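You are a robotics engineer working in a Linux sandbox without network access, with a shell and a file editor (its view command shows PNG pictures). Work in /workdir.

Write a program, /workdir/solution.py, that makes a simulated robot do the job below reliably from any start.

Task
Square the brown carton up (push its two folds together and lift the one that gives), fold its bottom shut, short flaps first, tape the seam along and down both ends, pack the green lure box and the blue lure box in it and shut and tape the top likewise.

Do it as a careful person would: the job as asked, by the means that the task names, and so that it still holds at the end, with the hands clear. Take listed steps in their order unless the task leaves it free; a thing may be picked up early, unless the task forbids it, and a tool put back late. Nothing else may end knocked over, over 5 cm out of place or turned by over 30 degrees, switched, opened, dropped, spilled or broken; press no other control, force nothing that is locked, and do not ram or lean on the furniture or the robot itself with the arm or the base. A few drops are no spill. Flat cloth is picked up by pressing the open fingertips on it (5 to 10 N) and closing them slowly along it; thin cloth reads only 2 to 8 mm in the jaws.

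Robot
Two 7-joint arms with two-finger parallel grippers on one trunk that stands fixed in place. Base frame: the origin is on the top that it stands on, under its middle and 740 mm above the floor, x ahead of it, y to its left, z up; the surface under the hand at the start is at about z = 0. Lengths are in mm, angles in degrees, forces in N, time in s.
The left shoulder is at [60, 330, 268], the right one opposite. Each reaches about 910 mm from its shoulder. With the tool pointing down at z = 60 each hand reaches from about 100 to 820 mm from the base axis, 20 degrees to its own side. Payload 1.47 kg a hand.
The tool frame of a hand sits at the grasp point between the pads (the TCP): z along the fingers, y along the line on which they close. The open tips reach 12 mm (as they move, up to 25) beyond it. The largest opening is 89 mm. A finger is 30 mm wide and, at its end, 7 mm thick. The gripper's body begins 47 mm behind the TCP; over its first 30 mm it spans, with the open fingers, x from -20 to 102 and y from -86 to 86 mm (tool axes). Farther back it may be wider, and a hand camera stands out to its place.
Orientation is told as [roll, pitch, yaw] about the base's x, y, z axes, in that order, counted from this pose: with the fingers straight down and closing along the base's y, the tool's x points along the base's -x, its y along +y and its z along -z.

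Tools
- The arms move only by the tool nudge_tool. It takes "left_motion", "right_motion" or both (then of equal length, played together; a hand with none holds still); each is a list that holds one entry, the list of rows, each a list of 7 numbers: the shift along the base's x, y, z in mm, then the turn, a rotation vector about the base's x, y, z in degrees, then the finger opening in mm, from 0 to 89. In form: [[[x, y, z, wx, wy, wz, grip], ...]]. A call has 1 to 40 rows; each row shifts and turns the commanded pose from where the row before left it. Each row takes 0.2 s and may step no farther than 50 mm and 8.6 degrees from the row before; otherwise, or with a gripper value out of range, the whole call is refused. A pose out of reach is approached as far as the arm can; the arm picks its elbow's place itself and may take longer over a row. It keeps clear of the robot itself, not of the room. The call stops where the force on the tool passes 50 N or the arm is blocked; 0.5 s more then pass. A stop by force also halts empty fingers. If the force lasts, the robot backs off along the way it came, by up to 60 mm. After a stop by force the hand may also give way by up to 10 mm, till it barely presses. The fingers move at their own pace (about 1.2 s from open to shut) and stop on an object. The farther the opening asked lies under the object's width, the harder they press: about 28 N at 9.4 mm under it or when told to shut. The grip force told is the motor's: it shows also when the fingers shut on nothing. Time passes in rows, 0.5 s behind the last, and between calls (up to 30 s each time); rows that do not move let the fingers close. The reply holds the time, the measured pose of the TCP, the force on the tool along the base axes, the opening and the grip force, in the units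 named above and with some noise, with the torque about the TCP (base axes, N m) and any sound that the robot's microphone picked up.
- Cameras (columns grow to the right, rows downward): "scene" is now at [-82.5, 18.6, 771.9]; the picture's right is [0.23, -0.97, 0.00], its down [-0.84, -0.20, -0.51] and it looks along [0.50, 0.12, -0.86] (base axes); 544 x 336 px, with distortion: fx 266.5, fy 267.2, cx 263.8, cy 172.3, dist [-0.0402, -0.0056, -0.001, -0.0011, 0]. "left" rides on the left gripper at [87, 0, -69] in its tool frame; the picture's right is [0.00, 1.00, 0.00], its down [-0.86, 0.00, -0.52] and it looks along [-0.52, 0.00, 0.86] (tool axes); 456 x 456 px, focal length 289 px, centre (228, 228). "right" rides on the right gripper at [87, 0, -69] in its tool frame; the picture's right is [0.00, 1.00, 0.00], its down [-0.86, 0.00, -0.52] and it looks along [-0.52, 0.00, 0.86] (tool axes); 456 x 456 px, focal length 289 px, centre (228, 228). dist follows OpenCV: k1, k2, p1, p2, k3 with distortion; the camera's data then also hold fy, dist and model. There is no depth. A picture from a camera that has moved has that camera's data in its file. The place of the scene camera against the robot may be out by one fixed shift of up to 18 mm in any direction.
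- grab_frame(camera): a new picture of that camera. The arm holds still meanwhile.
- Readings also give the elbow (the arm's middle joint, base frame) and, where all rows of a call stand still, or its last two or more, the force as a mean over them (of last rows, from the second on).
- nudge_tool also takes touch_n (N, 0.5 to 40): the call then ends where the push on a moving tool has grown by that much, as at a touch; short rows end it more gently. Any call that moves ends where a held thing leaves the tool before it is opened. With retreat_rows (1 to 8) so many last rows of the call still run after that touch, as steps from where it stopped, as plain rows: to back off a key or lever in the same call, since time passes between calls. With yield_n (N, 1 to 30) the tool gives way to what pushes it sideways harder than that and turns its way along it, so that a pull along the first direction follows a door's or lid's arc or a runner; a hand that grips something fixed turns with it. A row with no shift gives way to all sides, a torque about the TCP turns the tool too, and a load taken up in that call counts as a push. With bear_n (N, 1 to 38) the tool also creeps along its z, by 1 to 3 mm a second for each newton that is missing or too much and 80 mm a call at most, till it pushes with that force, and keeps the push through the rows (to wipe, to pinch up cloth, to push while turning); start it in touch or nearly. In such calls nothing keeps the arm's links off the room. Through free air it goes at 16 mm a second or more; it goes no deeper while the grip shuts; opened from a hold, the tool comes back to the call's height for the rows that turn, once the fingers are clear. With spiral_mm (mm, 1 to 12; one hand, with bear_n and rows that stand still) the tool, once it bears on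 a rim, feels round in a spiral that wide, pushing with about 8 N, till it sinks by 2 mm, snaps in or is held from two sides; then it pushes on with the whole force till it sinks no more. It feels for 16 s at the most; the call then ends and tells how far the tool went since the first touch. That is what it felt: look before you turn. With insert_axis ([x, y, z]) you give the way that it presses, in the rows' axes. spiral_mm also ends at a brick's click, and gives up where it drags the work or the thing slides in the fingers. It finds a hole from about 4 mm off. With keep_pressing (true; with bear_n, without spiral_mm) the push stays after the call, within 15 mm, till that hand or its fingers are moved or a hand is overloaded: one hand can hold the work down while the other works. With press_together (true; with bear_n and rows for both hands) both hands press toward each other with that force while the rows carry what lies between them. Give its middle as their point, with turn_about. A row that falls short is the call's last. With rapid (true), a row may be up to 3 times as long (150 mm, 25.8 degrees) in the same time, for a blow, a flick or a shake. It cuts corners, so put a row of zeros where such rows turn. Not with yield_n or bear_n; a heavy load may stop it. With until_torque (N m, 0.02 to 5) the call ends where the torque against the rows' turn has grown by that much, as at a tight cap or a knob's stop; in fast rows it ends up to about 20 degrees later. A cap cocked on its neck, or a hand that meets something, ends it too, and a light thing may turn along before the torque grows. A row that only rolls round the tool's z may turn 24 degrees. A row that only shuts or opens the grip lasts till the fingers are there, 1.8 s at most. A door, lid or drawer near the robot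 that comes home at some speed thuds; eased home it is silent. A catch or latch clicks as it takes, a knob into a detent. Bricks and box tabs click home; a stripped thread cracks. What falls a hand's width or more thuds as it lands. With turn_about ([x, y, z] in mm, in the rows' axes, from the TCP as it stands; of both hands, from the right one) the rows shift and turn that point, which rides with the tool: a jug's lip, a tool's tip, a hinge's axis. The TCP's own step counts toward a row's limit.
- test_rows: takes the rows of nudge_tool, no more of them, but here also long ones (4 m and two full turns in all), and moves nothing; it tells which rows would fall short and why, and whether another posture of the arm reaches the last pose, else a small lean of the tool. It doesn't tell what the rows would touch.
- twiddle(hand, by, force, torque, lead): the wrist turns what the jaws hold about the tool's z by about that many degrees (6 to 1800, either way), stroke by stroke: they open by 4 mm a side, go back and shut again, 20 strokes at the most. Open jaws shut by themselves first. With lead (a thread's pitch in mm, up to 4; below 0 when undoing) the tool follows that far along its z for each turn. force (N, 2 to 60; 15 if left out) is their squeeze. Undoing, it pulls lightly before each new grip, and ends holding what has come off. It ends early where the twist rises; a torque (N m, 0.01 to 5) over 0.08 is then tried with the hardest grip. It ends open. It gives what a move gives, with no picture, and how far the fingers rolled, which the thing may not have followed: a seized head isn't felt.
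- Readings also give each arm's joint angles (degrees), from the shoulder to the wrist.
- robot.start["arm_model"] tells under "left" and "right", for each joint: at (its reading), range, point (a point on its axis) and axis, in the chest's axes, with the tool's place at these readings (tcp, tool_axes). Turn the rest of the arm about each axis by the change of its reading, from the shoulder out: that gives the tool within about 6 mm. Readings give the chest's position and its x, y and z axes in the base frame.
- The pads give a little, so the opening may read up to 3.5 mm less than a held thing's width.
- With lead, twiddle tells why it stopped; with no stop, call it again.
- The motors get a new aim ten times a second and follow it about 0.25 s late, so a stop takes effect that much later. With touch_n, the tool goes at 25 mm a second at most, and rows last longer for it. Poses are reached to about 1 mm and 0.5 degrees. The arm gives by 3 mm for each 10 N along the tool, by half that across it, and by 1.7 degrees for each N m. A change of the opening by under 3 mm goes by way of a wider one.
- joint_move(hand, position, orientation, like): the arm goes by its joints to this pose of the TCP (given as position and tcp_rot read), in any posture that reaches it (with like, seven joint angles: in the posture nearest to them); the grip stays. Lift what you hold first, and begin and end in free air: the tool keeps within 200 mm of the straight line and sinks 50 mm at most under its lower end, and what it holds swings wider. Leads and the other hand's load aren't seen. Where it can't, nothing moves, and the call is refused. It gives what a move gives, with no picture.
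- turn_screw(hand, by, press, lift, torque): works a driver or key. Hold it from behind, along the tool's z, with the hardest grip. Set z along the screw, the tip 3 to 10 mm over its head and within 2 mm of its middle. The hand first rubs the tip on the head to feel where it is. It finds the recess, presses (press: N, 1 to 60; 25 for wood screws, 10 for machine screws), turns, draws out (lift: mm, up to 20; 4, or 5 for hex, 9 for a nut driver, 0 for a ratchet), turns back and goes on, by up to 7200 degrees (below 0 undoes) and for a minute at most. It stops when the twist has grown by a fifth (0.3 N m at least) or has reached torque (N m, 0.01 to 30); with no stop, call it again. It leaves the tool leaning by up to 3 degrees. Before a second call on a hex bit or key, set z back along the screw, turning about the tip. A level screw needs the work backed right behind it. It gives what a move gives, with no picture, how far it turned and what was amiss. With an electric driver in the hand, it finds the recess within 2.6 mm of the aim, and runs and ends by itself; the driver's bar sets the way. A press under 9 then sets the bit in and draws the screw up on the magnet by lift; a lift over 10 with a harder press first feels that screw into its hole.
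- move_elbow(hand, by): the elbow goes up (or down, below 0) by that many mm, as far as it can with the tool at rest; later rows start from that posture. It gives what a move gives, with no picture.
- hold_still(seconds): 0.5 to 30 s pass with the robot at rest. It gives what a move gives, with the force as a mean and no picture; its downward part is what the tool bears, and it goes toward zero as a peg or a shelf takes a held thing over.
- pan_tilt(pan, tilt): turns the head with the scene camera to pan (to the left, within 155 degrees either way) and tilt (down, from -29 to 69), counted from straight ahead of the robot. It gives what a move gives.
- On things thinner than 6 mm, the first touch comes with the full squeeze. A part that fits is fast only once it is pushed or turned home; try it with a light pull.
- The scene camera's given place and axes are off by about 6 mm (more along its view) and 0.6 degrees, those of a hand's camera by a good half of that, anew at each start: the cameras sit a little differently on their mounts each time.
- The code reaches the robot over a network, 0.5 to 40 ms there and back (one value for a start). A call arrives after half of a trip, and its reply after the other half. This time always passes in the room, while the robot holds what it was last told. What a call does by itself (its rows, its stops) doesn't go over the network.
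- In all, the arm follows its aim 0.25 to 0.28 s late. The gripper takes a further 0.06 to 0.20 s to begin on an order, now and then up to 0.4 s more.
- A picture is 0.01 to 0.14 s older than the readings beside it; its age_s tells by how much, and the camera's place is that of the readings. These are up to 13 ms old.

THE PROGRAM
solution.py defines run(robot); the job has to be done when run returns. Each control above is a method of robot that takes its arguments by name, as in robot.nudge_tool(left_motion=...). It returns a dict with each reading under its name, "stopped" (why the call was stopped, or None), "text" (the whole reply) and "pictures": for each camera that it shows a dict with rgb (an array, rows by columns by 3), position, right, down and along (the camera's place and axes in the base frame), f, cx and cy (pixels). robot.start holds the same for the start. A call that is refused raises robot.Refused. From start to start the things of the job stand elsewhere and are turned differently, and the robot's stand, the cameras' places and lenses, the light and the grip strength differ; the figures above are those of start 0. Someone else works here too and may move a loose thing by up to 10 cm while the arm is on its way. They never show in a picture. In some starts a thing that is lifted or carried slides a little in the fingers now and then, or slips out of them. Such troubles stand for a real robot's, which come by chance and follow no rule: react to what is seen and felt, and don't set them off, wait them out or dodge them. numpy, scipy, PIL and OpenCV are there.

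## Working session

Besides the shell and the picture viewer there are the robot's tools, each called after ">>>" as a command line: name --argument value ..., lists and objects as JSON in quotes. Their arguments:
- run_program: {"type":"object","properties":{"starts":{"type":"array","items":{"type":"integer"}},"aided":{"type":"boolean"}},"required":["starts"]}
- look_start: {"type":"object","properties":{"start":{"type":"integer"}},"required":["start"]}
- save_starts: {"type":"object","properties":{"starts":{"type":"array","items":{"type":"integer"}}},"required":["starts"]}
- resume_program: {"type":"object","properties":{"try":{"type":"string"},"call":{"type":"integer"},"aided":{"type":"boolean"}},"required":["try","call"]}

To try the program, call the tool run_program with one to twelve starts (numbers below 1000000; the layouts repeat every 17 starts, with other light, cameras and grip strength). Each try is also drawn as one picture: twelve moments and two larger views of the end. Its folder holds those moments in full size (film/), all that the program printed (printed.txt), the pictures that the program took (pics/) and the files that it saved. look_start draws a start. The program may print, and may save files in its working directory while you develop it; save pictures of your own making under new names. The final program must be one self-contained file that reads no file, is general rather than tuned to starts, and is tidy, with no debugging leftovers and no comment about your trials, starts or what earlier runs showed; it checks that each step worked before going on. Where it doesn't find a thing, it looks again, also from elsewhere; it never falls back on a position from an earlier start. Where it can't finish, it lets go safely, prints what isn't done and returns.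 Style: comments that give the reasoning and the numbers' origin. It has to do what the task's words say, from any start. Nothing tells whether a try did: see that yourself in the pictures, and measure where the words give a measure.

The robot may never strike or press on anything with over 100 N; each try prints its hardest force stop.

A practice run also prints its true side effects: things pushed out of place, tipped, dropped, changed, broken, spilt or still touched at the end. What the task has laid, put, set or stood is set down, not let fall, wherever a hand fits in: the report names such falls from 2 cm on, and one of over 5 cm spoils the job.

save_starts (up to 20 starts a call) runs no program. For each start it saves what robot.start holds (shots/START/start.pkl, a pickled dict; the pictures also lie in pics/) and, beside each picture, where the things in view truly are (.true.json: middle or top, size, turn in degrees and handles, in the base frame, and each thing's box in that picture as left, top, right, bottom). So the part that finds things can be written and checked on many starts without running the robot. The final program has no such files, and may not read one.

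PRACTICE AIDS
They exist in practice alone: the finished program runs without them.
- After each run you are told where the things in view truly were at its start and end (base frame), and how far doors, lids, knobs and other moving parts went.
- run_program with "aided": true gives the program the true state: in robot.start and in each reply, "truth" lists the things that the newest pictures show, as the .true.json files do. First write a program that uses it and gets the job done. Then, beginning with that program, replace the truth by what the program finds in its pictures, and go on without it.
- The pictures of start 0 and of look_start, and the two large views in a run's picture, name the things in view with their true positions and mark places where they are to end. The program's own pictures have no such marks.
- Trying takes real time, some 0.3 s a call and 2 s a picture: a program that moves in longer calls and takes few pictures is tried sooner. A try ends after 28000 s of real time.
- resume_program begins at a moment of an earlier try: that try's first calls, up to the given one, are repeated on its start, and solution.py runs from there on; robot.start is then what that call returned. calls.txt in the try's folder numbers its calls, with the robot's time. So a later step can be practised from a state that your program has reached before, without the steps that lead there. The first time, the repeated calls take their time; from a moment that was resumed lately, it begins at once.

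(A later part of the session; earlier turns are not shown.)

```bash
cd /workdir; cat src/d_job.py
```

```text
# ---------------------------------------------------------------------------------------------
# The job
# ---------------------------------------------------------------------------------------------

# Out of the other arm's way and of the head camera's view of the work.
REST = {LEFT: (vec(300, 450, 330), upright(X)), RIGHT: (vec(340, -480, 340), upright(X))}

# The bench that the carton and the hands round it need; the second block is under the left camera
# while that hand leans back from the rising wall.
WORK_AREA = [block_between((70, -330, 0), (470, 20, 60)), block_between((190, 20, 0), (470, 135, 60)),
             block_between((285, 135, 0), (355, 270, 60))]

HOLD_FORCE = 25.       # holds the carton against the roller's push on an end wall
ROLLER_FORCE = 7.5     # tape takes from 4 N on
TAIL = 62.             # how far the roller runs down each end


class Job:
    def __init__(self, robot):
        self.rig = Rig(robot)
        self.eyes = Eyes(self.rig)
        self.gun_place = None
        self.gun_in_hand = None

    def rest(self, *hands):
        for hand in hands:
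            self.rig.travel(hand, [REST[hand]])

    def tare(self, hand):
        """What a hand reads in free air, with whatever it holds."""
        self.rig.go(hand, self.rig.pose[hand], settle=3)
        return self.rig.force(hand)

    def survey(self):
        rig = self.rig
        rig.call('pan_tilt', pan=0, tilt=62)
        self.rest(*sorted(HANDS, key=lambda hand: -SIDE[hand] * rig.pose[hand][0][1], reverse=True))
        self.eyes.survey()

    # ----- the lure boxes -----

    def lure_grasps(self, middle, along):
        """Ways to take a lure box: (hand, camera direction, lean), the more upright first."""
        return [(hand, along * sign, lean) for lean in (0, 14, 26) for hand in HANDS for sign in (1, -1)]

    @staticmethod
    def on_lure(middle, camera, lean):
        """The pose that holds a lure box near its top. The hand is 62 wide behind and 102 on the camera's
        side, and so is set off along the box to stand centred over it, as it must in the carton."""
        return middle + camera * (1.55 * lean - 21) + Z * (20 + .1 * lean), upright(camera, -lean)

    def take_lure(self, name, goal, goal_along, height):
        """Grip a lure box so that it can be put down at a goal. Tells the hand and that last pose."""
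        rig = self.rig
        middle, along = self.eyes.lure(name)
        best = None
        for hand, camera, lean in self.lure_grasps(middle, along):
            grasp = self.on_lure(middle, camera, lean)
            for end_camera in (goal_along, -goal_along):
                end = self.on_lure(goal, end_camera, lean)
                way = [shifted(grasp, Z * 110), grasp, shifted(grasp, Z * height), shifted(end, Z * height), end]
                merit = min(rig.margin(hand, way), 30) - .3 * lean - .03 * np.linalg.norm(turn_between(grasp[1], end[1]))
                if best is None or merit > best[0]:
                    best = merit, hand, way
            if best[0] > 24:
                break
        _, hand, way = best
        rig.travel(hand, way)
        rig.go(hand, shifted(way[1], Z * 45), grip=80)
        rig.go(hand, way[1], step=15)
        rig.set_grip(**{hand: 0})
        if abs(rig.width(hand) - LURE_BOX[1]) > 6:
            raise Trouble(f'the {name} lure box is not in the fingers')
        del rig.things[name]
        return hand, way[-1]

    def put_lure(self, hand, end, opening):
        rig = self.rig
        rig.go(hand, shifted(end, Z * 12), step=20)
        if not rig.go(hand, shifted(end, -Z * 8), step=2.5, touch_n=3):
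            raise Trouble('the lure box found no ground')
        rig.set_grip(**{hand: opening})

    def parking_place(self, name, sweep):
        """The nearest place on the left where a lure box is in nobody's way."""
        here = self.rig.things[name]
        others = [block for other, block in self.rig.things.items() if other != name]
        others.append(block_between((-100, 270, 0), (120, 395, 200)))      # the left arm's foot
        others.append(block_between((-100, -50, 0), (30, 50, 200)))        # the mast's
        places = [lure_block(vec(x, y, 0), heading(yaw))
                  for x in range(70, 311, 15) for y in range(60, 361, 15) for yaw in (0, 30, 60, 90, 120, 150)]
        places.sort(key=lambda place: np.linalg.norm(place[0] - here[0]) + 60 * (1 - abs(place[1][:, 0] @ here[1][:, 0])))
        for place in places:
            if (rim(place)[:, 1].max() < 385 and all(gap_between(place, block) > 6 for block in WORK_AREA + sweep)
                    and all(gap_between(place, block) > 22 for block in others + ROOM[5:6])):
                return place[0], place[1][:, 0]
        raise Trouble(f'there is no room to set the {name} lure box aside')

    def make_room(self):
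        """Set aside the lure boxes that lie where the carton will be dragged and worked on."""
        rig = self.rig
        for _ in range(4):
            sweep = [flat_block(*place) for place in self.drag_way(*self.eyes.flat(), 10)]
            in_the_way = [name for name in LURES if min(gap_between(rig.things[name], block) for block in WORK_AREA + sweep) < 0]
            if not in_the_way:
                return
            name = max(in_the_way, key=lambda name: rig.things[name][0][1])
            goal, along = self.parking_place(name, sweep)
            hand, end = self.take_lure(name, goal, along, 42)
            rig.shift(hand, Z * 42, step=20)
            rig.go(hand, shifted(end, Z * 42), step=30)
            self.put_lure(hand, end, 75)
            rig.shift(hand, Z * 110)
            rig.things[name] = lure_block(goal, along)
            self.rest(hand)
            self.eyes.lure(name)
        raise Trouble('the lure boxes stay in the way')

    # ----- squaring the carton up -----

    def drag_way(self, fold, across, count):
        """Places (left fold, direction) that the flat carton passes on its way to be squared.

        It turns about the fingers, and keeps back where a corner would swing into the leaflet."""
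        turn = wrap(90 - yaw_of(across))
        start, end = fold - across * DRAG_AT, SQUARING_FOLD - Y * DRAG_AT
        way = []
        for t in np.linspace(0, 1, count + 1):
            direction = rot(Z, turn * t) @ across
            fold_now = start + (end - start) * t + direction * DRAG_AT
            beyond = rim(flat_block(fold_now, direction))[:, 0].max() - SQUARING_FOLD[0] - HALF_OPEN
            way.append((fold_now - X * max(beyond, 0) * (t > 0), direction))
        return way

    def place_flat(self):
        """Slide the flat carton under two fingertips to where both hands can work on its folds."""
        rig = self.rig
        for attempt in range(5):
            fold, across = self.eyes.flat()
            if np.linalg.norm(fold - SQUARING_FOLD) < 15 and abs(wrap(90 - yaw_of(across))) < 4:
                return
            way = self.drag_way(fold, across, 10)
            options = [[on_tips(place - direction * DRAG_AT + Z * 13, upright(direction * sign), 89) for place, direction in way]
                       for sign in (-1, 1)]
            poses = max(options, key=lambda poses: rig.margin(LEFT, [shifted(poses[0], Z * 110)] + poses))
            rig.travel(LEFT, [shifted(poses[0], Z * 110)] + poses)
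            rig.go(LEFT, shifted(poses[0], Z * 8), grip=89)
            if not rig.go(LEFT, shifted(poses[0], -Z * 14), step=3, touch_n=3):
                raise Trouble('the fingers did not meet the carton')
            rig.go(LEFT, *[(level(tcp, rig.pose[LEFT][0][2]), axes) for tcp, axes in poses[1:]], step=15, bear_n=8)
            rig.pose[LEFT] = rig.measured(LEFT)
            rig.shift(LEFT, Z * 120)
            self.rest(LEFT)
        raise Trouble('the flat carton does not slide into place')

    def square_up(self):
        """The left fingers stop the left fold; the right ones push the other, which gives, and lift it."""
        rig = self.rig
        fold, across = self.eyes.flat()

        def edge_at(point, axes):
            return point - axes @ vec(-15, 0, tip_length(0)), axes

        def lifted(angle):
            """The right fold swings about the crease 150 away; the fingers stay pressed into it by the bite."""
            bite = np.interp(angle, (2, 6, 14, 30, 80, 110), (19, 19, 9, 5, 5, 0))
            radius = np.interp(angle, (80, 120), (SHORT, SHORT - 15))
            return across * (bite - radius * cos(angle) - CARD * sin(angle)) + Z * radius * sin(angle)

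        def swing(*angles):
            rig.go(RIGHT, *[shifted(touch, across * 19 + lifted(angle) - lifted(2)) for angle in np.hstack(angles)])

        stop = edge_at(fold + Z * 2, upright(across, 2))
        leant = [edge_at(fold + Z * (1 + 30 * sin(lean)), upright(across, lean)) for lean in range(6, 27, 4)]
        pusher = edge_at(fold - across * FLAT + Z, upright(-across, -3))
        rig.set_grip(left=0, right=0)
        before = {LEFT: shifted(stop, across * 12), RIGHT: shifted(pusher, -across * 12)}
        rig.travel(LEFT, [shifted(before[LEFT], Z * 130), stop] + leant)
        rig.travel(RIGHT, [shifted(before[RIGHT], Z * 130), pusher] + [
            shifted(pusher, lifted(angle) - lifted(0)) for angle in (30, 60, 98)], mind_other=False)
        rig.move({hand: [shifted(before[hand], Z * 8), before[hand]] for hand in HANDS}, step=25)
        rig.go(LEFT, stop, step=5)
        if not rig.shift(RIGHT, across * 30, step=3, touch_n=8):
            raise Trouble('the fingers did not meet the folds')
        touch = rig.pose[RIGHT]
        rig.shift(RIGHT, across * 19, step=3)
        swing(np.linspace(3, 8, 7), np.linspace(10.5, 55, 17))
        rig.go(LEFT, *leant)       # the left wall is coming up where the hand was
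        swing(np.linspace(58, 98, 15))
        rig.wait(30)               # creases that are held past square spring back less
        swing(np.linspace(95, 30, 23))
        rig.move({RIGHT: [shifted(rig.pose[RIGHT], (Z - across) * 30), shifted(rig.pose[RIGHT], Z * 170 - across * 50)],
                  LEFT: [shifted(rig.pose[LEFT], (Z + across) * 30), (fold + across * 60 + Z * 200, upright(across))]})
        self.rest(RIGHT, LEFT)

    def stand_up(self):
        """Take the opened carton by a bottom flap and stand it bottom up."""
        rig = self.rig
        fold, across, opened = self.eyes.lying()
        if opened < 30:
            raise Trouble('the carton did not open')
        ahead = np.cross(across, Z)
        crease = fold + (Z - across) * CARD / 2
        # The hand comes down at 59 degrees onto the flap's end, so that it is still above the carton
        # after a quarter turn. Its body cannot lean with the wall by more than 32 degrees.
        square = attitude(ahead * cos(59) - Z * sin(59), Z)
        square_at = crease - ahead * (HALF_OPEN - 2) + Z * 100
        pinch = swung((square_at, square), crease, rot(ahead, 90 - opened))[0], rot(ahead, min(90 - opened, 32)) @ square
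        righted = [swung((square_at, square), crease, rot(ahead, lean)) for lean in np.linspace(min(90 - opened, 32), 0, 6)]
        middle, aim = crease - across * (LONG - CARD) / 2 + Z * (SHORT - CARD) / 2, vec(250, WORK_PLACE[1], 0)
        turned = []
        for t in np.linspace(0, 1, 13):
            place = level(middle + (aim - middle) * t, np.interp(t, (0, .5, 1), (115, 200, 200)))
            turn = rot(Z, wrap(90 - yaw_of(across)) * t) @ rot(across, 90 * t)
            turned.append((place + turn @ (square_at - middle), turn @ square))
        # Hanging from one flap, the carton droops by 6 degrees.
        hanging = swung(turned[-1], turned[-1][0] - Z * 80, rot(X, -5.8))
        hanging = level(hanging[0], 2 * HALF_OPEN + 22), hanging[1]
        above = shifted(backed_off(pinch, 55), vec(5, 10, 40))
        rig.set_grip(left=65)
        rig.travel(LEFT, [above, pinch] + righted + turned + [hanging])
        rig.go(LEFT, backed_off(pinch, 40))
        rig.go(LEFT, pinch, step=15)
        rig.set_grip(left=0)
        if not 2 < rig.width(LEFT) < 7:
            raise Trouble('the flap is not in the fingers')
        rig.things.pop('carton', None)
        rig.go(LEFT, *righted, *turned, hanging)
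        if not rig.shift(LEFT, -Z * 45, step=4, touch_n=2):
            raise Trouble('the carton found no ground')

    def set_square(self):
        """The carton still stands as a rhomboid: shear it past square by its end flaps till it stays."""
        rig = self.rig
        left_end, right_end = self.eyes.end_walls()
        span, skew = np.linalg.norm(right_end - left_end), -yaw_of(right_end - left_end)
        pinch = level(right_end, 2 * HALF_OPEN - 13), upright(X)
        held = rig.pose[LEFT]

        def sheared(angle, middle_x):
            half = heading(-angle) * span / 2
            middle = vec(middle_x, WORK_PLACE[1], 0)
            return shifted(held, level(middle - half - left_end)), shifted(pinch, level(middle + half - right_end))

        def shear(angles, places):
            left, right = zip(*[sheared(angle, x) for angle, x in zip(angles, places)])
            rig.move({LEFT: left, RIGHT: right})

        rig.set_grip(right=89)
        rig.travel(RIGHT, [shifted(pinch, Z * 90), pinch, sheared(130, 230)[1], sheared(90, WORK_PLACE[0])[1]], mind_other=False)
        rig.go(RIGHT, pinch, step=20)
        rig.set_grip(right=0)
        if not 2 < rig.width(RIGHT) < 7:
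            raise Trouble('the flap is not in the fingers')
        shear(np.linspace(skew, 130, 22), np.linspace((left_end[0] + right_end[0]) / 2, 230, 22))
        rig.wait(20)
        shear(np.linspace(130, 90, 14), np.linspace(230, WORK_PLACE[0], 14))
        rig.set_grip(left=50, right=50)
        rig.move({LEFT: [shifted(rig.pose[LEFT], vec(20, 0, 100))], RIGHT: [shifted(rig.pose[RIGHT], Z * 100)]})
        rig.things['carton'] = Carton(WORK_PLACE, Y, HALF_OPEN).block(2 * HALF_OPEN)
        self.rest(RIGHT, LEFT)

    # ----- the flaps -----

    def fold_pair(self, carton, outward, lean, opening, radius, angle, back):
        """Fold two facing flaps at once, so that the pushes cancel and the light carton stays put."""
        rig = self.rig

        def at(hand, angle):
            return carton.on_flap(outward[hand], upright(outward[hand], lean), angle, radius, opening)

        rig.set_grip(left=opening, right=opening)
        for hand in (RIGHT, LEFT):
            rig.travel(hand, [shifted(at(hand, 0), outward[hand] * 20 + Z * 70), at(hand, 0), at(hand, angle)])
        rig.move({hand: [shifted(at(hand, 0), outward[hand] * 15)]
                  + [at(hand, a) for a in np.arange(0, angle + 1, 6)] for hand in HANDS})
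        rig.wait(3)
        rig.move({hand: [at(hand, a) for a in np.linspace(angle, back, 8)]
                  + [shifted(at(hand, back), outward[hand] * 30 + Z * 100)] for hand in HANDS})

    def fold_bottom(self):
        carton = self.eyes.standing(HALF_OPEN)
        # Creases give back 65 degrees, and the long flaps jam on short ones that stand up by over 5.
        self.fold_pair(carton, {LEFT: carton.along, RIGHT: -carton.along}, 12, 0, 52, 150, 65)
        self.rest(RIGHT, LEFT)
        carton = self.eyes.standing(HALF_OPEN)
        self.fold_pair(carton, {LEFT: -carton.ahead, RIGHT: carton.ahead}, 14, 60, 48, 78, 35)
        self.rest(RIGHT, LEFT)

    def fold_top(self):
        """The goods leave no room to fold the short flaps past flat, so they spring up again unless
        the left hand holds them down until the far long flap lies over them."""
        rig = self.rig
        carton = self.eyes.standing(HALF_SHUT)
        along, ahead = carton.along, carton.ahead

        def holder(angle):      # its left finger folds the left flap; at the end its right one is on the other
            tips = carton.at(-10, (LONG + CARD) / 2 - 64 * sin(angle) - 44.5 + 2 * cos(angle),
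                             carton.waist + SHORT_CREASE + 64 * cos(angle) + 2 * sin(angle))
            return on_tips(tips, upright(ahead, -20), 89)

        def short(angle):
            return carton.on_flap(-along, upright(-along, 30), angle, np.interp(angle, (0, 97), (52, 38)), aside=35)

        def far(angle):
            return carton.on_flap(ahead, upright(ahead, 28), angle, 52, aside=-70)

        def near(angle):
            return carton.on_flap(-ahead, upright(ahead, -20), angle, 55, 60, aside=40)

        rig.set_grip(left=89, right=0)
        rig.travel(LEFT, [shifted(holder(0), along * 15 + Z * 80), holder(0), holder(97)])
        rig.travel(RIGHT, [shifted(short(0), Z * 80 - along * 20), short(0), short(97)])
        rig.move({LEFT: [shifted(holder(0), along * 15)] + [holder(a) for a in np.linspace(0, 45, 9)],
                  RIGHT: [shifted(short(0), -along * 15)] + [short(a) for a in np.linspace(0, 45, 9)]})
        rig.go(RIGHT, *[short(a) for a in np.linspace(50, 93, 9)])
        rig.go(LEFT, *[holder(a) for a in np.linspace(50, 93, 9)])
        rig.go(RIGHT, shifted(short(93), Z * 25 - along * 10), shifted(short(93), Z * 140 - along * 70), step=25)
        rig.press(LEFT, -Z, HOLD_FORCE, 3, 30)
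        self.eyes.debug()
        rig.travel(RIGHT, [shifted(far(0), ahead * 20 + Z * 70), far(0), far(50)], mind_other=False)
        rig.go(RIGHT, shifted(far(0), ahead * 15), *[far(a) for a in np.linspace(0, 54, 10)])
        self.eyes.debug()
        rig.go(LEFT, shifted(rig.pose[LEFT], Z * 20 - ahead * 7), shifted(rig.pose[LEFT], Z * 110 - ahead * 35 + along * 40), step=15)
        rig.go(RIGHT, *[far(a) for a in np.linspace(60, 88, 6)])
        rig.press(RIGHT, -Z, 18, 3, 20)
        self.eyes.debug()
        rig.go(LEFT, shifted(near(0), Z * 50 - ahead * 15), shifted(near(0), -ahead * 15), grip=60)
        rig.go(LEFT, *[near(a) for a in np.linspace(0, 90, 16)])
        rig.wait(10)
        self.eyes.debug()
        rig.move({hand: [flap(a) for a in np.linspace(85, 35, 8)] + [shifted(flap(35), outward * 20 + Z * 100)]
                  for hand, flap, outward in ((LEFT, near, -ahead), (RIGHT, far, ahead))})
        self.rest(RIGHT, LEFT)

    # ----- taping -----

    def take_gun(self):
        rig = self.rig
        origin, forward = self.eyes.gun()
        gun = np.column_stack([forward, np.cross(Z, forward), Z])
        grasp = origin + gun @ GUN_GRASP, gun @ rot(Y, -40) @ attitude(-Z, X)
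        rig.set_grip(right=55)
        rig.travel(RIGHT, [shifted(backed_off(grasp, 60), Z * 40), grasp, shifted(grasp, vec(150, 30, 150))])
        rig.go(RIGHT, backed_off(grasp, 50), grasp, step=20)
        rig.set_grip(right=0)
        if abs(rig.width(RIGHT) - HANDLE_SIZE[1]) > 4:
            raise Trouble('the tape gun is not in the fingers')
        if self.gun_place is None:
            self.gun_place = grasp
        del rig.things['gun']
        axes = (rot(Y, -46) @ attitude(-Z, X)).T
        self.gun_in_hand = -axes @ GUN_GRASP, axes
        rig.load[RIGHT] = np.array([[*(self.gun_in_hand[0] + axes @ vec(*at)), radius] for *at, radius in GUN_BALLS])
        rig.shift(RIGHT, vec(150, 30, 150), step=30)

    def return_gun(self):
        rig = self.rig
        origin, axes = self.gun_in_hand
        lying = self.gun_place[1] @ (rot(Y, -40) @ attitude(-Z, X)).T
        tool = lying @ axes.T
        end = self.gun_place[0] - lying @ GUN_GRASP - tool @ origin, tool
        rig.travel(RIGHT, [shifted(end, vec(150, 30, 150)), shifted(end, Z * 20), end, backed_off(end, 50)])
        rig.go(RIGHT, shifted(end, Z * 20), step=30)
        free = self.tare(RIGHT)
        rig.press(RIGHT, -Z, 5, 1, 45, free)
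        rig.load[RIGHT] = np.empty((0, 4))
        rig.set_grip(right=55)
        rig.go(RIGHT, backed_off(rig.pose[RIGHT], 50), shifted(backed_off(rig.pose[RIGHT], 60), Z * 60), step=25)
        self.rest(RIGHT)
        self.eyes.gun()

    def roller_at(self, point, way, rise):
        """The right hand's pose for the roller's middle at a point, the handle risen so far from the way ahead."""
        forward, axle = -way * cos(rise) - Z * sin(rise), np.cross(Z, way)
        gun = np.column_stack([forward, np.cross(axle, forward), axle])
        origin, axes = self.gun_in_hand
        tool = gun @ axes.T
        return point - tool @ (origin + axes @ ROLLER_AT), tool

    def tape(self, waist):
        """A short piece first tacks the long flaps down, so that the left hand can get off the seam.
        Then one strip runs up the left end, along the seam and down the right end."""
        rig = self.rig
        for _ in range(3):
            try:
                self.take_gun()
                break
            except Trouble:
                rig.load[RIGHT] = np.empty((0, 4))
                self.rest(RIGHT)
        carton = self.eyes.standing(waist)
        way, top, out = -carton.along, carton.top, END + ROLLER_RADIUS

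        def gun(along, height, rise):
            return self.roller_at(carton.at(0, along, top + height), way, rise)

        def roll(by, count, push, stiffness):
            rig.press(RIGHT, push, ROLLER_FORCE, stiffness, 30, free)
            for _ in range(count):
                rig.shift(RIGHT, by / count, step=6, settle=2)
                rig.press(RIGHT, push, ROLLER_FORCE, stiffness, 12, free)

        def shutting(angle):
            """A fingertip on each long flap, 50 from its crease."""
            opening = min(SHORT - 100 * sin(angle), 89)
            return on_tips(carton.at(0, 80, top + 50 * cos(angle)), upright(carton.along, 14), opening), opening

        rig.set_grip(left=89)
        rig.travel(LEFT, [shifted(shutting(0)[0], Z * 60), shutting(90)[0]])
        for angle in (30, 45, 57, 70, 85):
            pose, opening = shutting(angle)
            rig.go(LEFT, pose, grip=opening, step=8)
        rig.press(LEFT, -Z, HOLD_FORCE, 3, 30)
        self.eyes.debug()
        back = [gun(-100, 60, 45), gun(END, 45, 60), gun(out + 20, 10, 82), gun(out + 10, -TAIL, 92)]
        rig.travel(RIGHT, [gun(-70, 90, 45), gun(-10, 12, 45), gun(-190, 80, 45)] + back + [
            gun(out, 15, 80), gun(-END, 12, 45), gun(-out, -TAIL, 40), gun(-out - 110, 110, 40)], mind_other=False)
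        rig.go(RIGHT, gun(-10, 22, 45), step=25)
        free = self.tare(RIGHT)
        roll(way * 90, 2, -Z, 1.8)
        rig.go(RIGHT, gun(-110, 30, 45), gun(-190, 80, 45), step=20)
        rig.shift(LEFT, Z * 60, step=20)
        self.eyes.debug()

        # Now the left hand bears on the near flap's crease, where the gun passes it.
        rig.things['carton'] = carton.block(top)
        hold = on_tips(carton.at(-66, 20, top), upright(-carton.ahead, 28), 89)
        rig.set_grip(left=89)
        rig.travel(LEFT, [shifted(hold, Z * 60), hold])
        rig.go(LEFT, shifted(hold, Z * 3), step=15)
        rig.press(LEFT, -Z, HOLD_FORCE, 3, 30)
        rig.go(RIGHT, *back, step=30)
        free = self.tare(RIGHT)
        roll(Z * (TAIL - 12), 2, way, 1.2)
        self.eyes.debug()
        # Round each corner the roller is lifted off, for it would jam on the step between wall and flaps.
        rig.go(RIGHT, gun(out + 4, -12, 92), gun(out + 4, 18, 80), gun(END - 10, 18, 55), step=12)
        roll(way * (2 * END - 20), 5, -Z, 1.9)
        self.eyes.debug()
        rig.go(RIGHT, gun(10 - END, 18, 50), gun(-out - 4, 18, 40), gun(-out - 4, -13, 40), step=12)
        roll(-Z * (TAIL - 13), 2, -way, 1.7)
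        self.eyes.debug()
        # Drawn off the wall, the tape parts on the blade.
        rig.go(RIGHT, gun(-out - 30, -TAIL, 40), gun(-out - 80, 70 - TAIL, 40), gun(-out - 110, 110, 40), step=20)
        rig.go(LEFT, shifted(hold, Z * 30), shifted(hold, Z * 80), step=20)
        self.rest(LEFT)
        self.return_gun()

    # ----- turning over and packing -----

    def turn_over(self):
        """Squeeze the end walls between the fingertips and roll the carton toward the robot."""
        rig = self.rig
        carton = self.eyes.standing(HALF_OPEN)
        squeeze = {LEFT: 0., RIGHT: 0.}

        def at(hand, t, gap=0.):
            # The wrists stay above and ahead of the fingertips all the way, so the hands tilt over
            # from one edge of their tips to the other.
            yaw = rot(Z, wrap(90 - yaw_of(carton.along)) * t)
            inward, up = -SIDE[hand] * (yaw @ carton.along), yaw @ rot(carton.along, 20 - 180 * t) @ Z
            tilt = np.interp(t, (0, .42, 1), (45, 0, -38))
            axes, edge = attitude(inward * cos(tilt) - up * sin(tilt), -up), 15 * np.sign(tilt)
            middle = carton.middle + (WORK_PLACE - carton.middle) * t + X * 50 * sin(180 * t)
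            middle[2] = np.interp(t, (0, .15, .5, .8, 1), (HALF_OPEN, 155, 185, 140, HALF_SHUT + 10))
            touch = middle - inward * (END + gap - squeeze[hand]) + up * edge
            return touch - axes @ vec(-edge, 0, tip_length(60)), axes

        def keep_squeeze(t):
            for _ in range(10):
                missing = 14 - sum(SIDE[hand] * rig.force(hand)[1] for hand in HANDS) / 2
                if abs(missing) < 2.5:
                    return
                for hand in HANDS:
                    squeeze[hand] += np.clip(missing / 5, -2, 2)
                rig.move({hand: [at(hand, t)] for hand in HANDS}, settle=2)
            raise Trouble('the hands find no hold on the carton')

        rig.set_grip(left=60, right=60)
        for hand in HANDS:
            rig.travel(hand, [shifted(at(hand, 0, 40), Z * 80)] + [at(hand, t) for t in np.linspace(0, 1, 13)])
        rig.move({hand: [at(hand, 0, 25), at(hand, 0, 4)] for hand in HANDS}, step=20)
        rig.move({hand: [at(hand, 0)] for hand in HANDS}, step=2, settle=2)
        keep_squeeze(0)
        for leg in np.linspace(0, 1, 31)[1:].reshape(6, 5):
            rig.move({hand: [at(hand, t) for t in leg] for hand in HANDS}, step=15, settle=2)
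            self.eyes.debug()
            keep_squeeze(leg[-1])
        free = sum(rig.force(hand)[2] for hand in HANDS)
        for _ in range(12):
            rig.move({hand: [shifted(rig.pose[hand], -Z * 2)] for hand in HANDS}, settle=3)
            if sum(rig.force(hand)[2] for hand in HANDS) > free + 3:
                break
        rig.move({hand: [shifted(rig.pose[hand], Y * SIDE[hand] * 20), shifted(rig.pose[hand], vec(0, SIDE[hand] * 40, 130))]
                  for hand in HANDS}, step=20)
        rig.things['carton'] = Carton(WORK_PLACE, Y, HALF_SHUT).block(HALF_SHUT + HALF_OPEN)
        self.rest(RIGHT, LEFT)

    def pack(self):
        """The hand only fits into the middle of the carton, so one box goes on the other."""
        rig = self.rig
        for layer, name in enumerate(LURES):
            carton = self.eyes.standing(HALF_SHUT)
            goal = carton.at(0, 0, 2 * CARD + LURE_BOX[2] * (layer + .5))
            hand, end = self.take_lure(name, goal, carton.along, 190)
            rig.shift(hand, Z * 190, step=30)
            rig.go(hand, (level(end[0], rig.pose[hand][0][2]), end[1]))
            self.put_lure(hand, end, 60)
            self.eyes.debug()
            rig.shift(hand, Z * 190, step=25)
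            self.rest(hand)

    def steps(self):
        return [('look over the bench', self.survey), ('make room', self.make_room),
                ('slide the carton into place', self.place_flat), ('square the carton up', self.square_up),
                ('stand it bottom up', self.stand_up), ('set it square', self.set_square),
                ('fold the bottom', self.fold_bottom), ('tape the bottom', lambda: self.tape(HALF_OPEN)),
                ('turn the carton over', self.turn_over), ('pack the lure boxes', self.pack),
                ('fold the top', self.fold_top), ('tape the top', lambda: self.tape(HALF_SHUT))]
```

```bash
cd /workdir; for f in dev/b dev/harness.py dev/truth_eyes.py dev/pr dev/last dev/crop dev/mont.py dev/vis0.py dev/fake.py; do echo "=== $f"; cat $f; done; ls runs/050_start7 runs/050_start7/film runs/050_start7/pics | head -60
```

```text
=== dev/b
#!/bin/bash
# b first last call0 [extra files]: build solution.py
cd /workdir; f=$1; l=$2; c=$3; shift 3
( cat src/a_geom.py src/b_arm.py ${EYES:-dev/truth_eyes.py} src/d_job.py dev/harness.py; for x in "$@"; do cat dev/$x; done; echo "FIRST,LAST,CALL0=$f,$l,$c" ) > solution.py; python3 -m py_compile solution.py && echo ok
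=== dev/harness.py

_log=open('log.txt','w')
np.set_printoptions(precision=1,suppress=True,linewidth=220)
def log(*a):
    _log.write(' '.join(f'{v:.1f}' if isinstance(v,float) else str(v) for v in a)+'\n'); _log.flush()
_N=[0]
_call=Rig.call
def _logged(self,control,**k):
    n=len(self.sounds); r=_call(self,control,**k); _N[0]+=1
    if control!='grab_frame':
        hs=[h for h in HANDS if h+'_motion' in k or k.get('hand')==h]
        log(f"#{_N[0]} {r['time_s']:.0f}s",control[:5],*[f"{h[0].upper()} {np.round(self.measured(h)[0]).astype(int)} F{self.force(h)} w{self.width(h)}"+(f" q{self.posture(h).astype(int)}" if control=='joint_move' else '') for h in hs],
            {a:b for a,b in k.items() if a in('touch_n','bear_n')} or '',*self.sounds[n:],'' if not r['stopped'] else 'STOP '+r['stopped'][11:75], 'OUT OF REACH' if 'out of reach' in r['text'] else '')
    return r
Rig.call=_logged
def run(robot):
    import pickle,traceback
    if 'arm_model' not in robot.start or 'chest position' not in robot.start:
        d=pickle.load(open('/workdir/shots/7/start.pkl','rb'))
        for k in('arm_model','chest position'): robot.start.setdefault(k,d[k])
    _N[0]=CALL0
    job=Job(robot)
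    try:
        if FIRST: prepare(job)
        for i,(name,step) in enumerate(job.steps()):
            if FIRST<=i<=LAST: log('=====',i,name,'call',_N[0]); step()
        log('===== end call',_N[0])
    except Exception:
        log(*[l for l in traceback.format_exc().split('\n') if '~~' not in l and '^^' not in l and 'File' not in l][-7:]); job.eyes.debug()
def prepare(job):
    e=job.eyes; e.look()
    for n in LURES: e.lure(n,0)
    e.gun(0)
    for h in HANDS:
        if job.rig.last[h+'_grip_force']>10: job.rig.opening[h]=0
=== dev/truth_eyes.py

class Eyes:
    """dev: everything from the truth"""
    def __init__(s,rig): s.rig=rig; s.mem={}
    def look(s,cam='scene'):
        s.rig.call('grab_frame',camera=cam); s.mem={k:v for k,v in s.mem.items() if 'carton' not in k}
        for t in s.rig.last.get('truth',[]): s.mem[t['name']]=t
    def T(s,key): return next(t for n,t in s.mem.items() if n.endswith(key))
    def survey(s):
        s.look()
        for n in LURES: s.lure(n,0)
        s.gun(0); s.flat(0)
    def lure(s,name,look=1):
        if look: s.look()
        t=s.T(name+' lure box'); m,a=vec(*t['centre']),heading(t['yaw']); s.rig.things[name]=lure_block(m,a); return m,a
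    def gun(s,look=1):
        if look: s.look()
        t=s.T('tape gun'); a=heading(t['yaw']); c=level(t['centre'])
        s.rig.things['gun']=(c+Z*29,np.column_stack([a,np.cross(Z,a),Z]),vec(154,63,29)); return c,a
    def flat(s,look=1):
        if look: s.look()
        w=s.T('inside'); u=heading(w['yaw']+180); f=level(w['top'])+np.cross(u,Z)*37+u*(110 if s.theta() is None or s.theta()<10 else 115.5)
        s.rig.things['carton']=flat_block(f,u); log('flat',f,yaw_of(u)); return f,u
    def lying(s):
        f,u=s.flat(); th=s.theta()
        log('lying',f,yaw_of(u),th)
        b=flat_block(f,u); s.rig.things['carton']=(b[0]+Z*55,b[1],b[2]+Z*55)
        return f,u,th
    def theta(s):
        for k,f in (('back wall',lambda a:180-a),('left wall',lambda a:a),('right wall',lambda a:a)):
            for n,t in s.mem.items():
                if n.endswith(k): return f(t['now'])
    def end_walls(s):
        s.look(); s.brief(); w=s.T('inside'); u=heading(w['yaw']); u*=np.sign(u[1]); a=np.cross(u,Z); th=s.theta()
        f=level(w['top'])-a*77; d=(a*sin(th)-u*cos(th))*77
        return f+u*112+d,f-u*112+d
    def standing(s,waist):
        s.look(); s.brief()
        f=s.mem.get('brown carton inside') or s.T('brown carton'); u=heading(f['yaw']); u*=np.sign(u[1])
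        c=Carton(f['top'] if 'top' in f else f['centre']+np.cross(u,Z)*77*np.sign(WORK_PLACE[0]-f['centre'][0]),u,waist)
        s.rig.things['carton']=c.block(waist+HALF_OPEN); log('standing',c.middle,yaw_of(u)); return c
    def brief(s):
        out=[]
        for t in s.rig.last.get('truth',[]):
            n=t['name']
            if 'brown carton ' in n and 'now' in t:
                if 'left wall' in n or 'right wall' in n or (abs(t['now'])<4 and 'flap' in n): continue
                n=''.join(w[0] for w in n.replace('brown carton ','').split())
                out.append(f"{n}:{t['now']}"+(f"@{[int(v) for v in t['centre']]}".replace(' ','') if n in('bw','lw') else ''))
            elif 'inside' in n: out.append(f"in@{t['top']}y{t['yaw']}".replace(' ',''))
            elif n=='brown carton' or ('lure' in n and np.linalg.norm(vec(*t['centre'])[:2]-WORK_PLACE[:2])<120): out.append(f"{n[:5]}@{[int(v) for v in t['centre']]}y{t['yaw']}t{t['tilt']}".replace(' ',''))
        log('  T',' '.join(sorted(out)))
    def debug(s):
        s.look(); s.brief()
=== dev/pr
#!/bin/bash
# print latest run's printed.txt
d=$(ls -d /workdir/runs/* | sort | tail -${N:-1} | head -1); echo $d; cut -c1-${W:-230} $d/log.txt; tail -3 $d/printed.txt | cut -c1-200
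=== dev/last
#!/bin/bash
# last cols scale pattern : montage of latest run's pictures
rm -f /workdir/v/a.png; d=$(ls -d /workdir/runs/* | sort | tail -1)
python3 /workdir/dev/mont.py /workdir/v/a.png $1 $2 $(ls $d/pics/*${3}.png | grep -v /000_ | tail -${4:-99})
=== dev/crop
#!/usr/bin/env python3
# crop x0 y0 x1 y1 scale cols pattern [n]
import sys,glob,cv2,numpy as np
x0,y0,x1,y1=map(int,sys.argv[1:5]);sc=float(sys.argv[5]);cols=int(sys.argv[6])
d=sorted(glob.glob('/workdir/runs/*'))[-1]
fs=sorted(f for f in glob.glob(d+'/pics/*'+sys.argv[7]+'.png') if '/000_' not in f)[-int(sys.argv[8]) if len(sys.argv)>8 else 0:]
im=[cv2.putText(cv2.resize(cv2.imread(f)[y0:y1,x0:x1],None,fx=sc,fy=sc,interpolation=cv2.INTER_CUBIC),f.split('/')[-1][:-4],(3,12),0,.4,(0,255,255)) for f in fs]
while len(im)%cols: im.append(im[0]*0)
cv2.imwrite('/workdir/v/a.png',np.vstack([np.hstack(im[i:i+cols]) for i in range(0,len(im),cols)]))
=== dev/mont.py
import sys,cv2,numpy as np,glob,os
# usage: mont.py out cols scale files...
out=sys.argv[1];cols=int(sys.argv[2]);sc=float(sys.argv[3]);fs=sys.argv[4:]
ims=[]
for f in fs:
    im=cv2.imread(f)
    g=min(2.2,215/np.percentile(im,99.3))
    im=np.clip(im*g,0,255).astype(np.uint8)
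    im=cv2.resize(im,None,fx=sc,fy=sc,interpolation=cv2.INTER_CUBIC if sc>1 else cv2.INTER_AREA)
    cv2.putText(im,os.path.basename(f)[:-4],(3,14),0,.5,(0,255,255),1)
    ims.append(im)
H=max(i.shape[0] for i in ims);W=max(i.shape[1] for i in ims)
ims=[cv2.copyMakeBorder(i,0,H-i.shape[0],0,W-i.shape[1],0) for i in ims]
while len(ims)%cols: ims.append(ims[0]*0)
cv2.imwrite(out,np.vstack([np.hstack(ims[i:i+cols]) for i in range(0,len(ims),cols)]))
=== dev/vis0.py
import numpy as np, cv2, json
def load(f):
    c=json.load(open(f[:-4]+'.json'))
    for k in('position','right','down','along'): c[k]=np.array(c[k],float)
    c['rgb']=cv2.imread(f)[:,:,::-1].copy(); return c
def project(c,P):
    d=np.asarray(P,float)-c['position']; z=d@c['along']; x=d@c['right']/z; y=d@c['down']/z
    if 'dist' in c:
        k1,k2,p1,p2,k3=c['dist']; r=x*x+y*y; g=1+k1*r+k2*r*r+k3*r**3
        x,y=x*g+2*p1*x*y+p2*(r+2*x*x),y*g+p1*(r+2*y*y)+2*p2*x*y
    return np.stack([c['cx']+c['f']*x,c['cy']+c.get('fy',c['f'])*y],-1)
def ray(c,px):
    px=np.asarray(px,float); x=(px[...,0]-c['cx'])/c['f']; y=(px[...,1]-c['cy'])/c.get('fy',c['f'])
    return x[...,None]*c['right']+y[...,None]*c['down']+c['along']
def tri(obs):
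    M=np.zeros((3,3));v=np.zeros(3)
    for c,px in obs:
        d=ray(c,px);d/=np.linalg.norm(d);Q=np.eye(3)-np.outer(d,d);M+=Q;v+=Q@c['position']
    p=np.linalg.solve(M,v); return p,[np.round(project(c,p)-px,1) for c,px in obs]
def ortho(c,o,ex,ey,xr,yr,s=1):
    gx,gy=np.meshgrid(np.arange(xr[0],xr[1],1/s),np.arange(yr[1],yr[0],-1/s))
    px=project(c,np.array(o,float)+gx[...,None]*np.array(ex)+gy[...,None]*np.array(ey)).astype(np.float32)-.5
    return cv2.remap(c['rgb'],px[...,0],px[...,1],cv2.INTER_CUBIC)
def grid(im,xr,yr,s,step=10):
    im=np.clip(im[:,:,::-1]*min(2.5,220/np.percentile(im,99)),0,255).astype(np.uint8).copy()
    for x in range(int(np.ceil(xr[0]/step))*step,int(xr[1]),step):
        for y in range(int(np.ceil(yr[0]/step))*step,int(yr[1]),step):
            cv2.circle(im,(int((x-xr[0])*s),int((yr[1]-y)*s)),1,(255,255,0),-1)
        if x%(2*step)==0: cv2.putText(im,str(x),(int((x-xr[0])*s)-10,12),0,.4,(0,255,255),1)
    for y in range(int(np.ceil(yr[0]/step))*step,int(yr[1]),step):
        if y%(2*step)==0: cv2.putText(im,str(y),(0,int((yr[1]-y)*s)+4),0,.4,(0,255,255),1)
    return im
=== dev/fake.py
"""kinematic dry run of the whole job"""
import sys,pickle,json,time,numpy as np,os
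os.chdir('/tmp')
src=''.join(open('/workdir/src/'+f).read() for f in('a_geom.py','b_arm.py'))+'''
class Eyes: pass
'''+open('/workdir/src/d_job.py').read()
exec(src)
np.set_printoptions(precision=0,suppress=True,linewidth=200)
class Fake:
    class Refused(Exception): pass
    def __init__(s,n):
        s.start=pickle.load(open(f'/workdir/shots/{n}/start.pkl','rb')); s.st=dict(s.start); s.worst={}; s.t=0
        s.q={h:vec(*s.st[h+'_joint angles']) for h in HANDS}; s.g={h:89 for h in HANDS}
    def rep(s,stop=None,text=''):
        for h in HANDS:
            p,R=[v[0] for v in s.rig.arm[h].forward(s.q[h][None])[:2]]
            s.st[h+'_position']=p; s.st[h+'_tcp_rot']=Rotation.from_matrix(R@TOOL_DOWN.T).as_euler('xyz',degrees=True); s.st[h+'_joint angles']=s.q[h]
            s.st[h+'_width']=s.g[h] if s.g[h]>0 else s.held; s.st[h+'_wrist_force']=vec(0,14*SIDE[h],0)
        s.st['stopped']=stop; s.st['text']=text; return dict(s.st)
    def note(s,k,v):
        f=sys._getframe()
        while f and (f.f_code.co_name in('note','check','nudge_tool','joint_move','call','move','go','shift','travel','set_grip','rest','<lambda>')): f=f.f_back
        if v<s.worst.get(k,(999,))[0]: s.worst[k]=(round(v),f.f_code.co_name+':'+src.split('\n')[f.f_lineno-1].strip()[:50])
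    def check(s):
        B={h:s.rig.arm[h].balls(s.q[h][None],s.rig.load[h]) for h in HANDS}
        a,b=B[LEFT],B[RIGHT]
        s.note('arms',(np.linalg.norm(a[0][0][:,None]-b[0][0],axis=2)-a[1][:,None]-b[1]).min())
        for h in HANDS:
            arm=s.rig.arm[h]; s.note('room',arm.clearance(s.q[h][None],ROOM)[0]); s.note('limit',np.minimum(s.q[h]-arm.low,arm.high-s.q[h]).min())
    def nudge_tool(s,**k):
        hs=[h for h in HANDS if h+'_motion' in k]; P={h:s.rig.pose[h] for h in hs}; rows={h:k[h+'_motion'][0] for h in hs}; n=len(rows[hs[0]]); assert n<=40
        if 'touch_n' in k: n=max(1,int(n*.55))
        for i in range(n):
            for h in hs:
                r=np.array(rows[h][i]); assert np.linalg.norm(r[:3])<=50 and np.linalg.norm(r[3:6])<=8.6 and 0<=r[6]<=89,r
                P[h]=(P[h][0]+r[:3],cv2.Rodrigues(np.radians(r[3:6]))[0]@P[h][1]); s.g[h]=r[6]
                q,e=s.rig.arm[h].solve(P[h],s.q[h][None],8); s.note('jump',40-np.abs(q[0]-s.q[h]).max()); s.q[h]=q[0]
                if e[0]>2: return s.rep(None,'out of reach')
            s.check(); s.t+=.2
        s.t+=.5
        return s.rep('as was asked' if 'touch_n' in k else None)
    def joint_move(s,hand,position,orientation,like):
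        q0=s.q[hand]
        for t in np.linspace(0,1,12): s.q[hand]=q0+(np.array(like)-q0)*t; s.check()
        s.t+=4
        if VERB: print('     jm',hand,np.array(position),np.array(like))
        return s.rep()
    def hold_still(s,seconds): s.t+=seconds; return s.rep()
    def pan_tilt(s,**k): return s.rep()
class FE:
    def __init__(s,rig,n):
        s.rig=rig; T=json.load(open(f'/workdir/shots/{n}/pics/000_scene.true.json'))['things']; s.T={t['name']:t for t in T}
        t=s.T['brown carton inside']; s.u=heading(t['yaw']+180); v=np.cross(s.u,Z)
        s.f=level(t['top'])+v*41+s.u*110
    def survey(s):
        for n in LURES:
            t=s.T[n+' lure box']; s.rig.things[n]=lure_block(t['centre'],heading(t['yaw']))
        s.gun(); s.flat()
    def lure(s,n): b=s.rig.things[n]; return b[0],b[1][:,0]
    def gun(s):
        t=s.T.get('red tape gun',{'yaw':0,'centre':[220,-520,0]}); a=heading(t['yaw']); c=level(t['centre']); s.rig.things['gun']=(c+Z*29,np.column_stack([a,np.cross(Z,a),Z]),vec(154,63,29)); return c,a
    def flat(s):
        if s.rig.robot.dragged: s.f,s.u=SQUARING_FOLD,Y
        s.rig.things['carton']=flat_block(s.f,s.u); return s.f,s.u
    def lying(s):
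        b=flat_block(s.f,s.u); s.rig.things['carton']=(b[0]+Z*55,b[1],b[2]+Z*55); return s.f,s.u,50
    def end_walls(s): return vec(252,70,0),vec(335,-138,0)
    def standing(s,w): c=Carton(WORK_PLACE,Y,w); s.rig.things['carton']=c.block(w+HALF_OPEN); return c
    def debug(s): pass
def why(rig,hand,poses,other):
    arm=rig.arm[hand]; st,m=arm.postures_for(poses,rig.posture(hand),other)
    print('   why',hand,len(st),np.sort(m)[::-1][:5])
    path=[poses[0]]+[p for a,b in zip(poses,poses[1:]) for p in blend(a,b,steps_between(a,b,35,10))]
    for k in np.argsort(-m)[:3]:
        q=st[k][None]; W={}
        for i,p in enumerate(path):
            b=q; q,e=arm.solve(p,q,4); mid,rad=arm.balls(q)
            d={'lim':3*np.minimum(q-arm.low,arm.high-q).min(),'jump':110-2.5*np.abs(q-b).max(),'err':999 if e[0]<2 else -999,'ped':arm.clearance(q,ROOM[:1])[0]}
            for j,bl in enumerate(ROOM): d[f'R{j}']=(block_distance(mid[0],bl)-rad).min()
            if other is not None: d['other']=(np.linalg.norm(mid[0][:,None]-other[0],axis=2)-rad[:,None]-other[1]).min()
            for a,v in d.items():
                if v<25 and v<W.get(a,(999,))[0]: W[a]=(round(v),i,p[0],q[0])
        print('     ',st[k],W)
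_tr=Rig.travel
def travel(self,hand,poses,mind_other=True):
    if WHY and self.arm[hand].postures_for(poses,self.posture(hand),self.balls(OTHER[hand]) if mind_other else None)[1].max(initial=-999)<10: why(self,hand,poses,self.balls(OTHER[hand]) if mind_other else None)
    _tr(self,hand,poses,mind_other)
Rig.travel=travel
WHY='-w' in sys.argv
Rig.press=lambda self,*a,**k:0
VERB='-v' in sys.argv
_n=Fake.nudge_tool
def nudge_tool(s,**k):
    if 'bear_n' in k: s.dragged=True
    return _n(s,**k)
Fake.nudge_tool=nudge_tool
def go(n,only=None):
    r=Fake(n); r.dragged=False; job=Job.__new__(Job); job.rig=r.rig=Rig(r); job.eyes=FE(job.rig,n)
    for i,(name,step) in enumerate(job.steps()):
        if only and i not in only: continue
        r.worst={}; r.held={1:50,9:50,7:22,11:22}.get(i,3.6); t0=time.time()
        try: step(); err=''
        except Trouble as e:
            import traceback; err='!! '+str(e)+' @ '+' / '.join(f.line[:70] for f in traceback.extract_tb(e.__traceback__)[1:2] if f.line)+' '+' / '.join(src.split('\n')[f.lineno-1].strip()[:70] for f in traceback.extract_tb(e.__traceback__)[1:-1])
        bad={k:v for k,v in r.worst.items() if v[0]<{'limit':4,'jump':15}.get(k,8)}
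        if VERB or err or bad: print(n,i,name,f'sim {r.t:.0f} cpu {time.time()-t0:.1f}',{k:v[0] for k,v in r.worst.items()},bad or '',err)
        if err: break
if __name__=='__main__':
    only=[int(x) for x in os.environ['ONLY'].split(',')] if 'ONLY' in os.environ else None
    for n in [int(a) for a in sys.argv[1:] if a[0]!='-']: go(n,only)
runs/050_start7:
calls.txt
film
film.png
log.txt
pics
printed.txt
solution.py

runs/050_start7/film:
00_229s.png
01_231s.png
02_231s.png
03_231s.png
04_243s.png
05_245s.png
06_256s.png
07_270s.png
08_274s.png
09_274s.png
10_287s.png
11_287s.png

runs/050_start7/pics:
123_scene.json
123_scene.png
124_scene.json
124_scene.png
131_scene.json
131_scene.png
134_scene.json
134_scene.png
139_scene.json
139_scene.png
153_scene.json
153_scene.png
163_scene.json
163_scene.png
```

```bash
cd /workdir; head -12 runs/050_start7/log.txt | cut -c1-200; head -12 runs/049_start7/log.txt | cut -c1-200;  grep -n -A8 "===== 7" runs/048_start7/log.txt | cut -c1-200; python3 dev/mont.py v/a.png 2 1 runs/050_start7/film/0[0-3]*.png
```

```text
===== 7 tape the bottom call 93
#95 232s nudge R [ 340 -480  340] F[ 0.9  0.3 -0.3] w54.8   
#96 235s joint R [ 195 -547  117] F[0.1 0.1 0.7] w54.8 q[ -80  -25   -7  166   42   59 -132]   
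#97 237s nudge R [ 233 -535   32] F[-0.4 -0.5 -0.2] w54.8   
#98 239s nudge R [ 233 -535   32] F[ 0.4 -0.3 -0.2] w22.4   
#99 241s nudge R [ 346 -508  159] F[-3.6 -0.4 -4.6] w22.4  STOP row 8 (right hand): the force on the tool passed its limit at 55 
#100 243s joint R [ 341 -480  341] F[ 0.5 -0.2 -3.7] w22.4 q[-62 -35  24 126  13  86 -42]   
#102 244s nudge R [ 340 -480  340] F[0.2 0.6 0.6] w54.7  thud  
#103 245s joint R [ 340 -480  340] F[ 0.3 -0.1  0.5] w54.7 q[-62 -35  24 126  13  86 -42]   
#105 246s nudge R [ 340 -480  340] F[ 0.   0.5 -0.1] w54.7   
#106 250s joint R [ 278 -293  118] F[0.1 0.3 0. ] w54.7 q[ 20 -33  25 169 -27  60 129]   
#107 252s nudge R [ 283 -303   66] F[-0.5 -0.6  2.4] w54.7  STOP row 5 (right hand): the force on the tool passed its limit at 50 
===== 7 tape the bottom call 93
#95 232s nudge R [ 340 -480  340] F[ 0.9  0.3 -0.3] w54.8   
#96 235s joint R [ 195 -547  118] F[0.1 0.1 0.7] w54.8 q[ -80  -25   -7  166   42   59 -133]   
#97 237s nudge R [ 233 -535   32] F[-0.3  0.5 -0.1] w54.8   
#98 238s nudge R [ 233 -535   32] F[-0.1 -0.3  0. ] w22.4   
#99 240s nudge R [ 346 -511  147] F[ 0.  -1.   0.1] w0.0  STOP row 8 (right hand): the held thing left the tool; the commanded  
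#100 241s nudge R [ 383 -505  180] F[-0.1  0.5  0.3] w0.0   
  T brown@[225,-32,119]y-89.0t90 lbf:86.3 rbf:86.3
    if FIRST<=i<=LAST: log('=====',i,name,'call',_N[0]); step()     ('fold the bottom', self.fold_bottom), ('tape the bottom', lambda: self.tape(HALF_OPEN)),     carton = self.eyes.standing(waist)    
  T brown@[225,-32,119]y-89.0t90 lbf:86.3 rbf:86.3
47:===== 7 tape the bottom call 92
48-#94 235s nudge R [ 340 -480  340] F[ 0.3  0.1 -1.8] w54.9   
49-#95 238s joint R [ 195 -547  118] F[0.2 0.3 0.3] w54.9 q[ -80  -25   -7  166   42   59 -132]   
50-#96 240s nudge R [ 233 -535   32] F[0.1 0.  0.3] w54.9   
51-#97 241s nudge R [ 233 -535   32] F[1.1 0.  0.5] w22.0   
52-#98 243s nudge R [ 383 -505  182] F[-0.9 -0.7 -3.4] w22.0   
53-  T blue@[249,267,16]y92.0t0 brown@[225,-32,119]y-89.0t90 green@[100,120,16]y-180.0t0 in@[302.0,-31.0,156.0]y-89.0 lbf:86.2 lw:89.8@[300,81,119] rbf:86.2 rtf:-0.0 rw:89.8
54-standing [302. -31.   0.] 91.0
55-#100 244s nudge L [300 450 330] F[ 0.7 -0.2 -0.5] w89.0   
```

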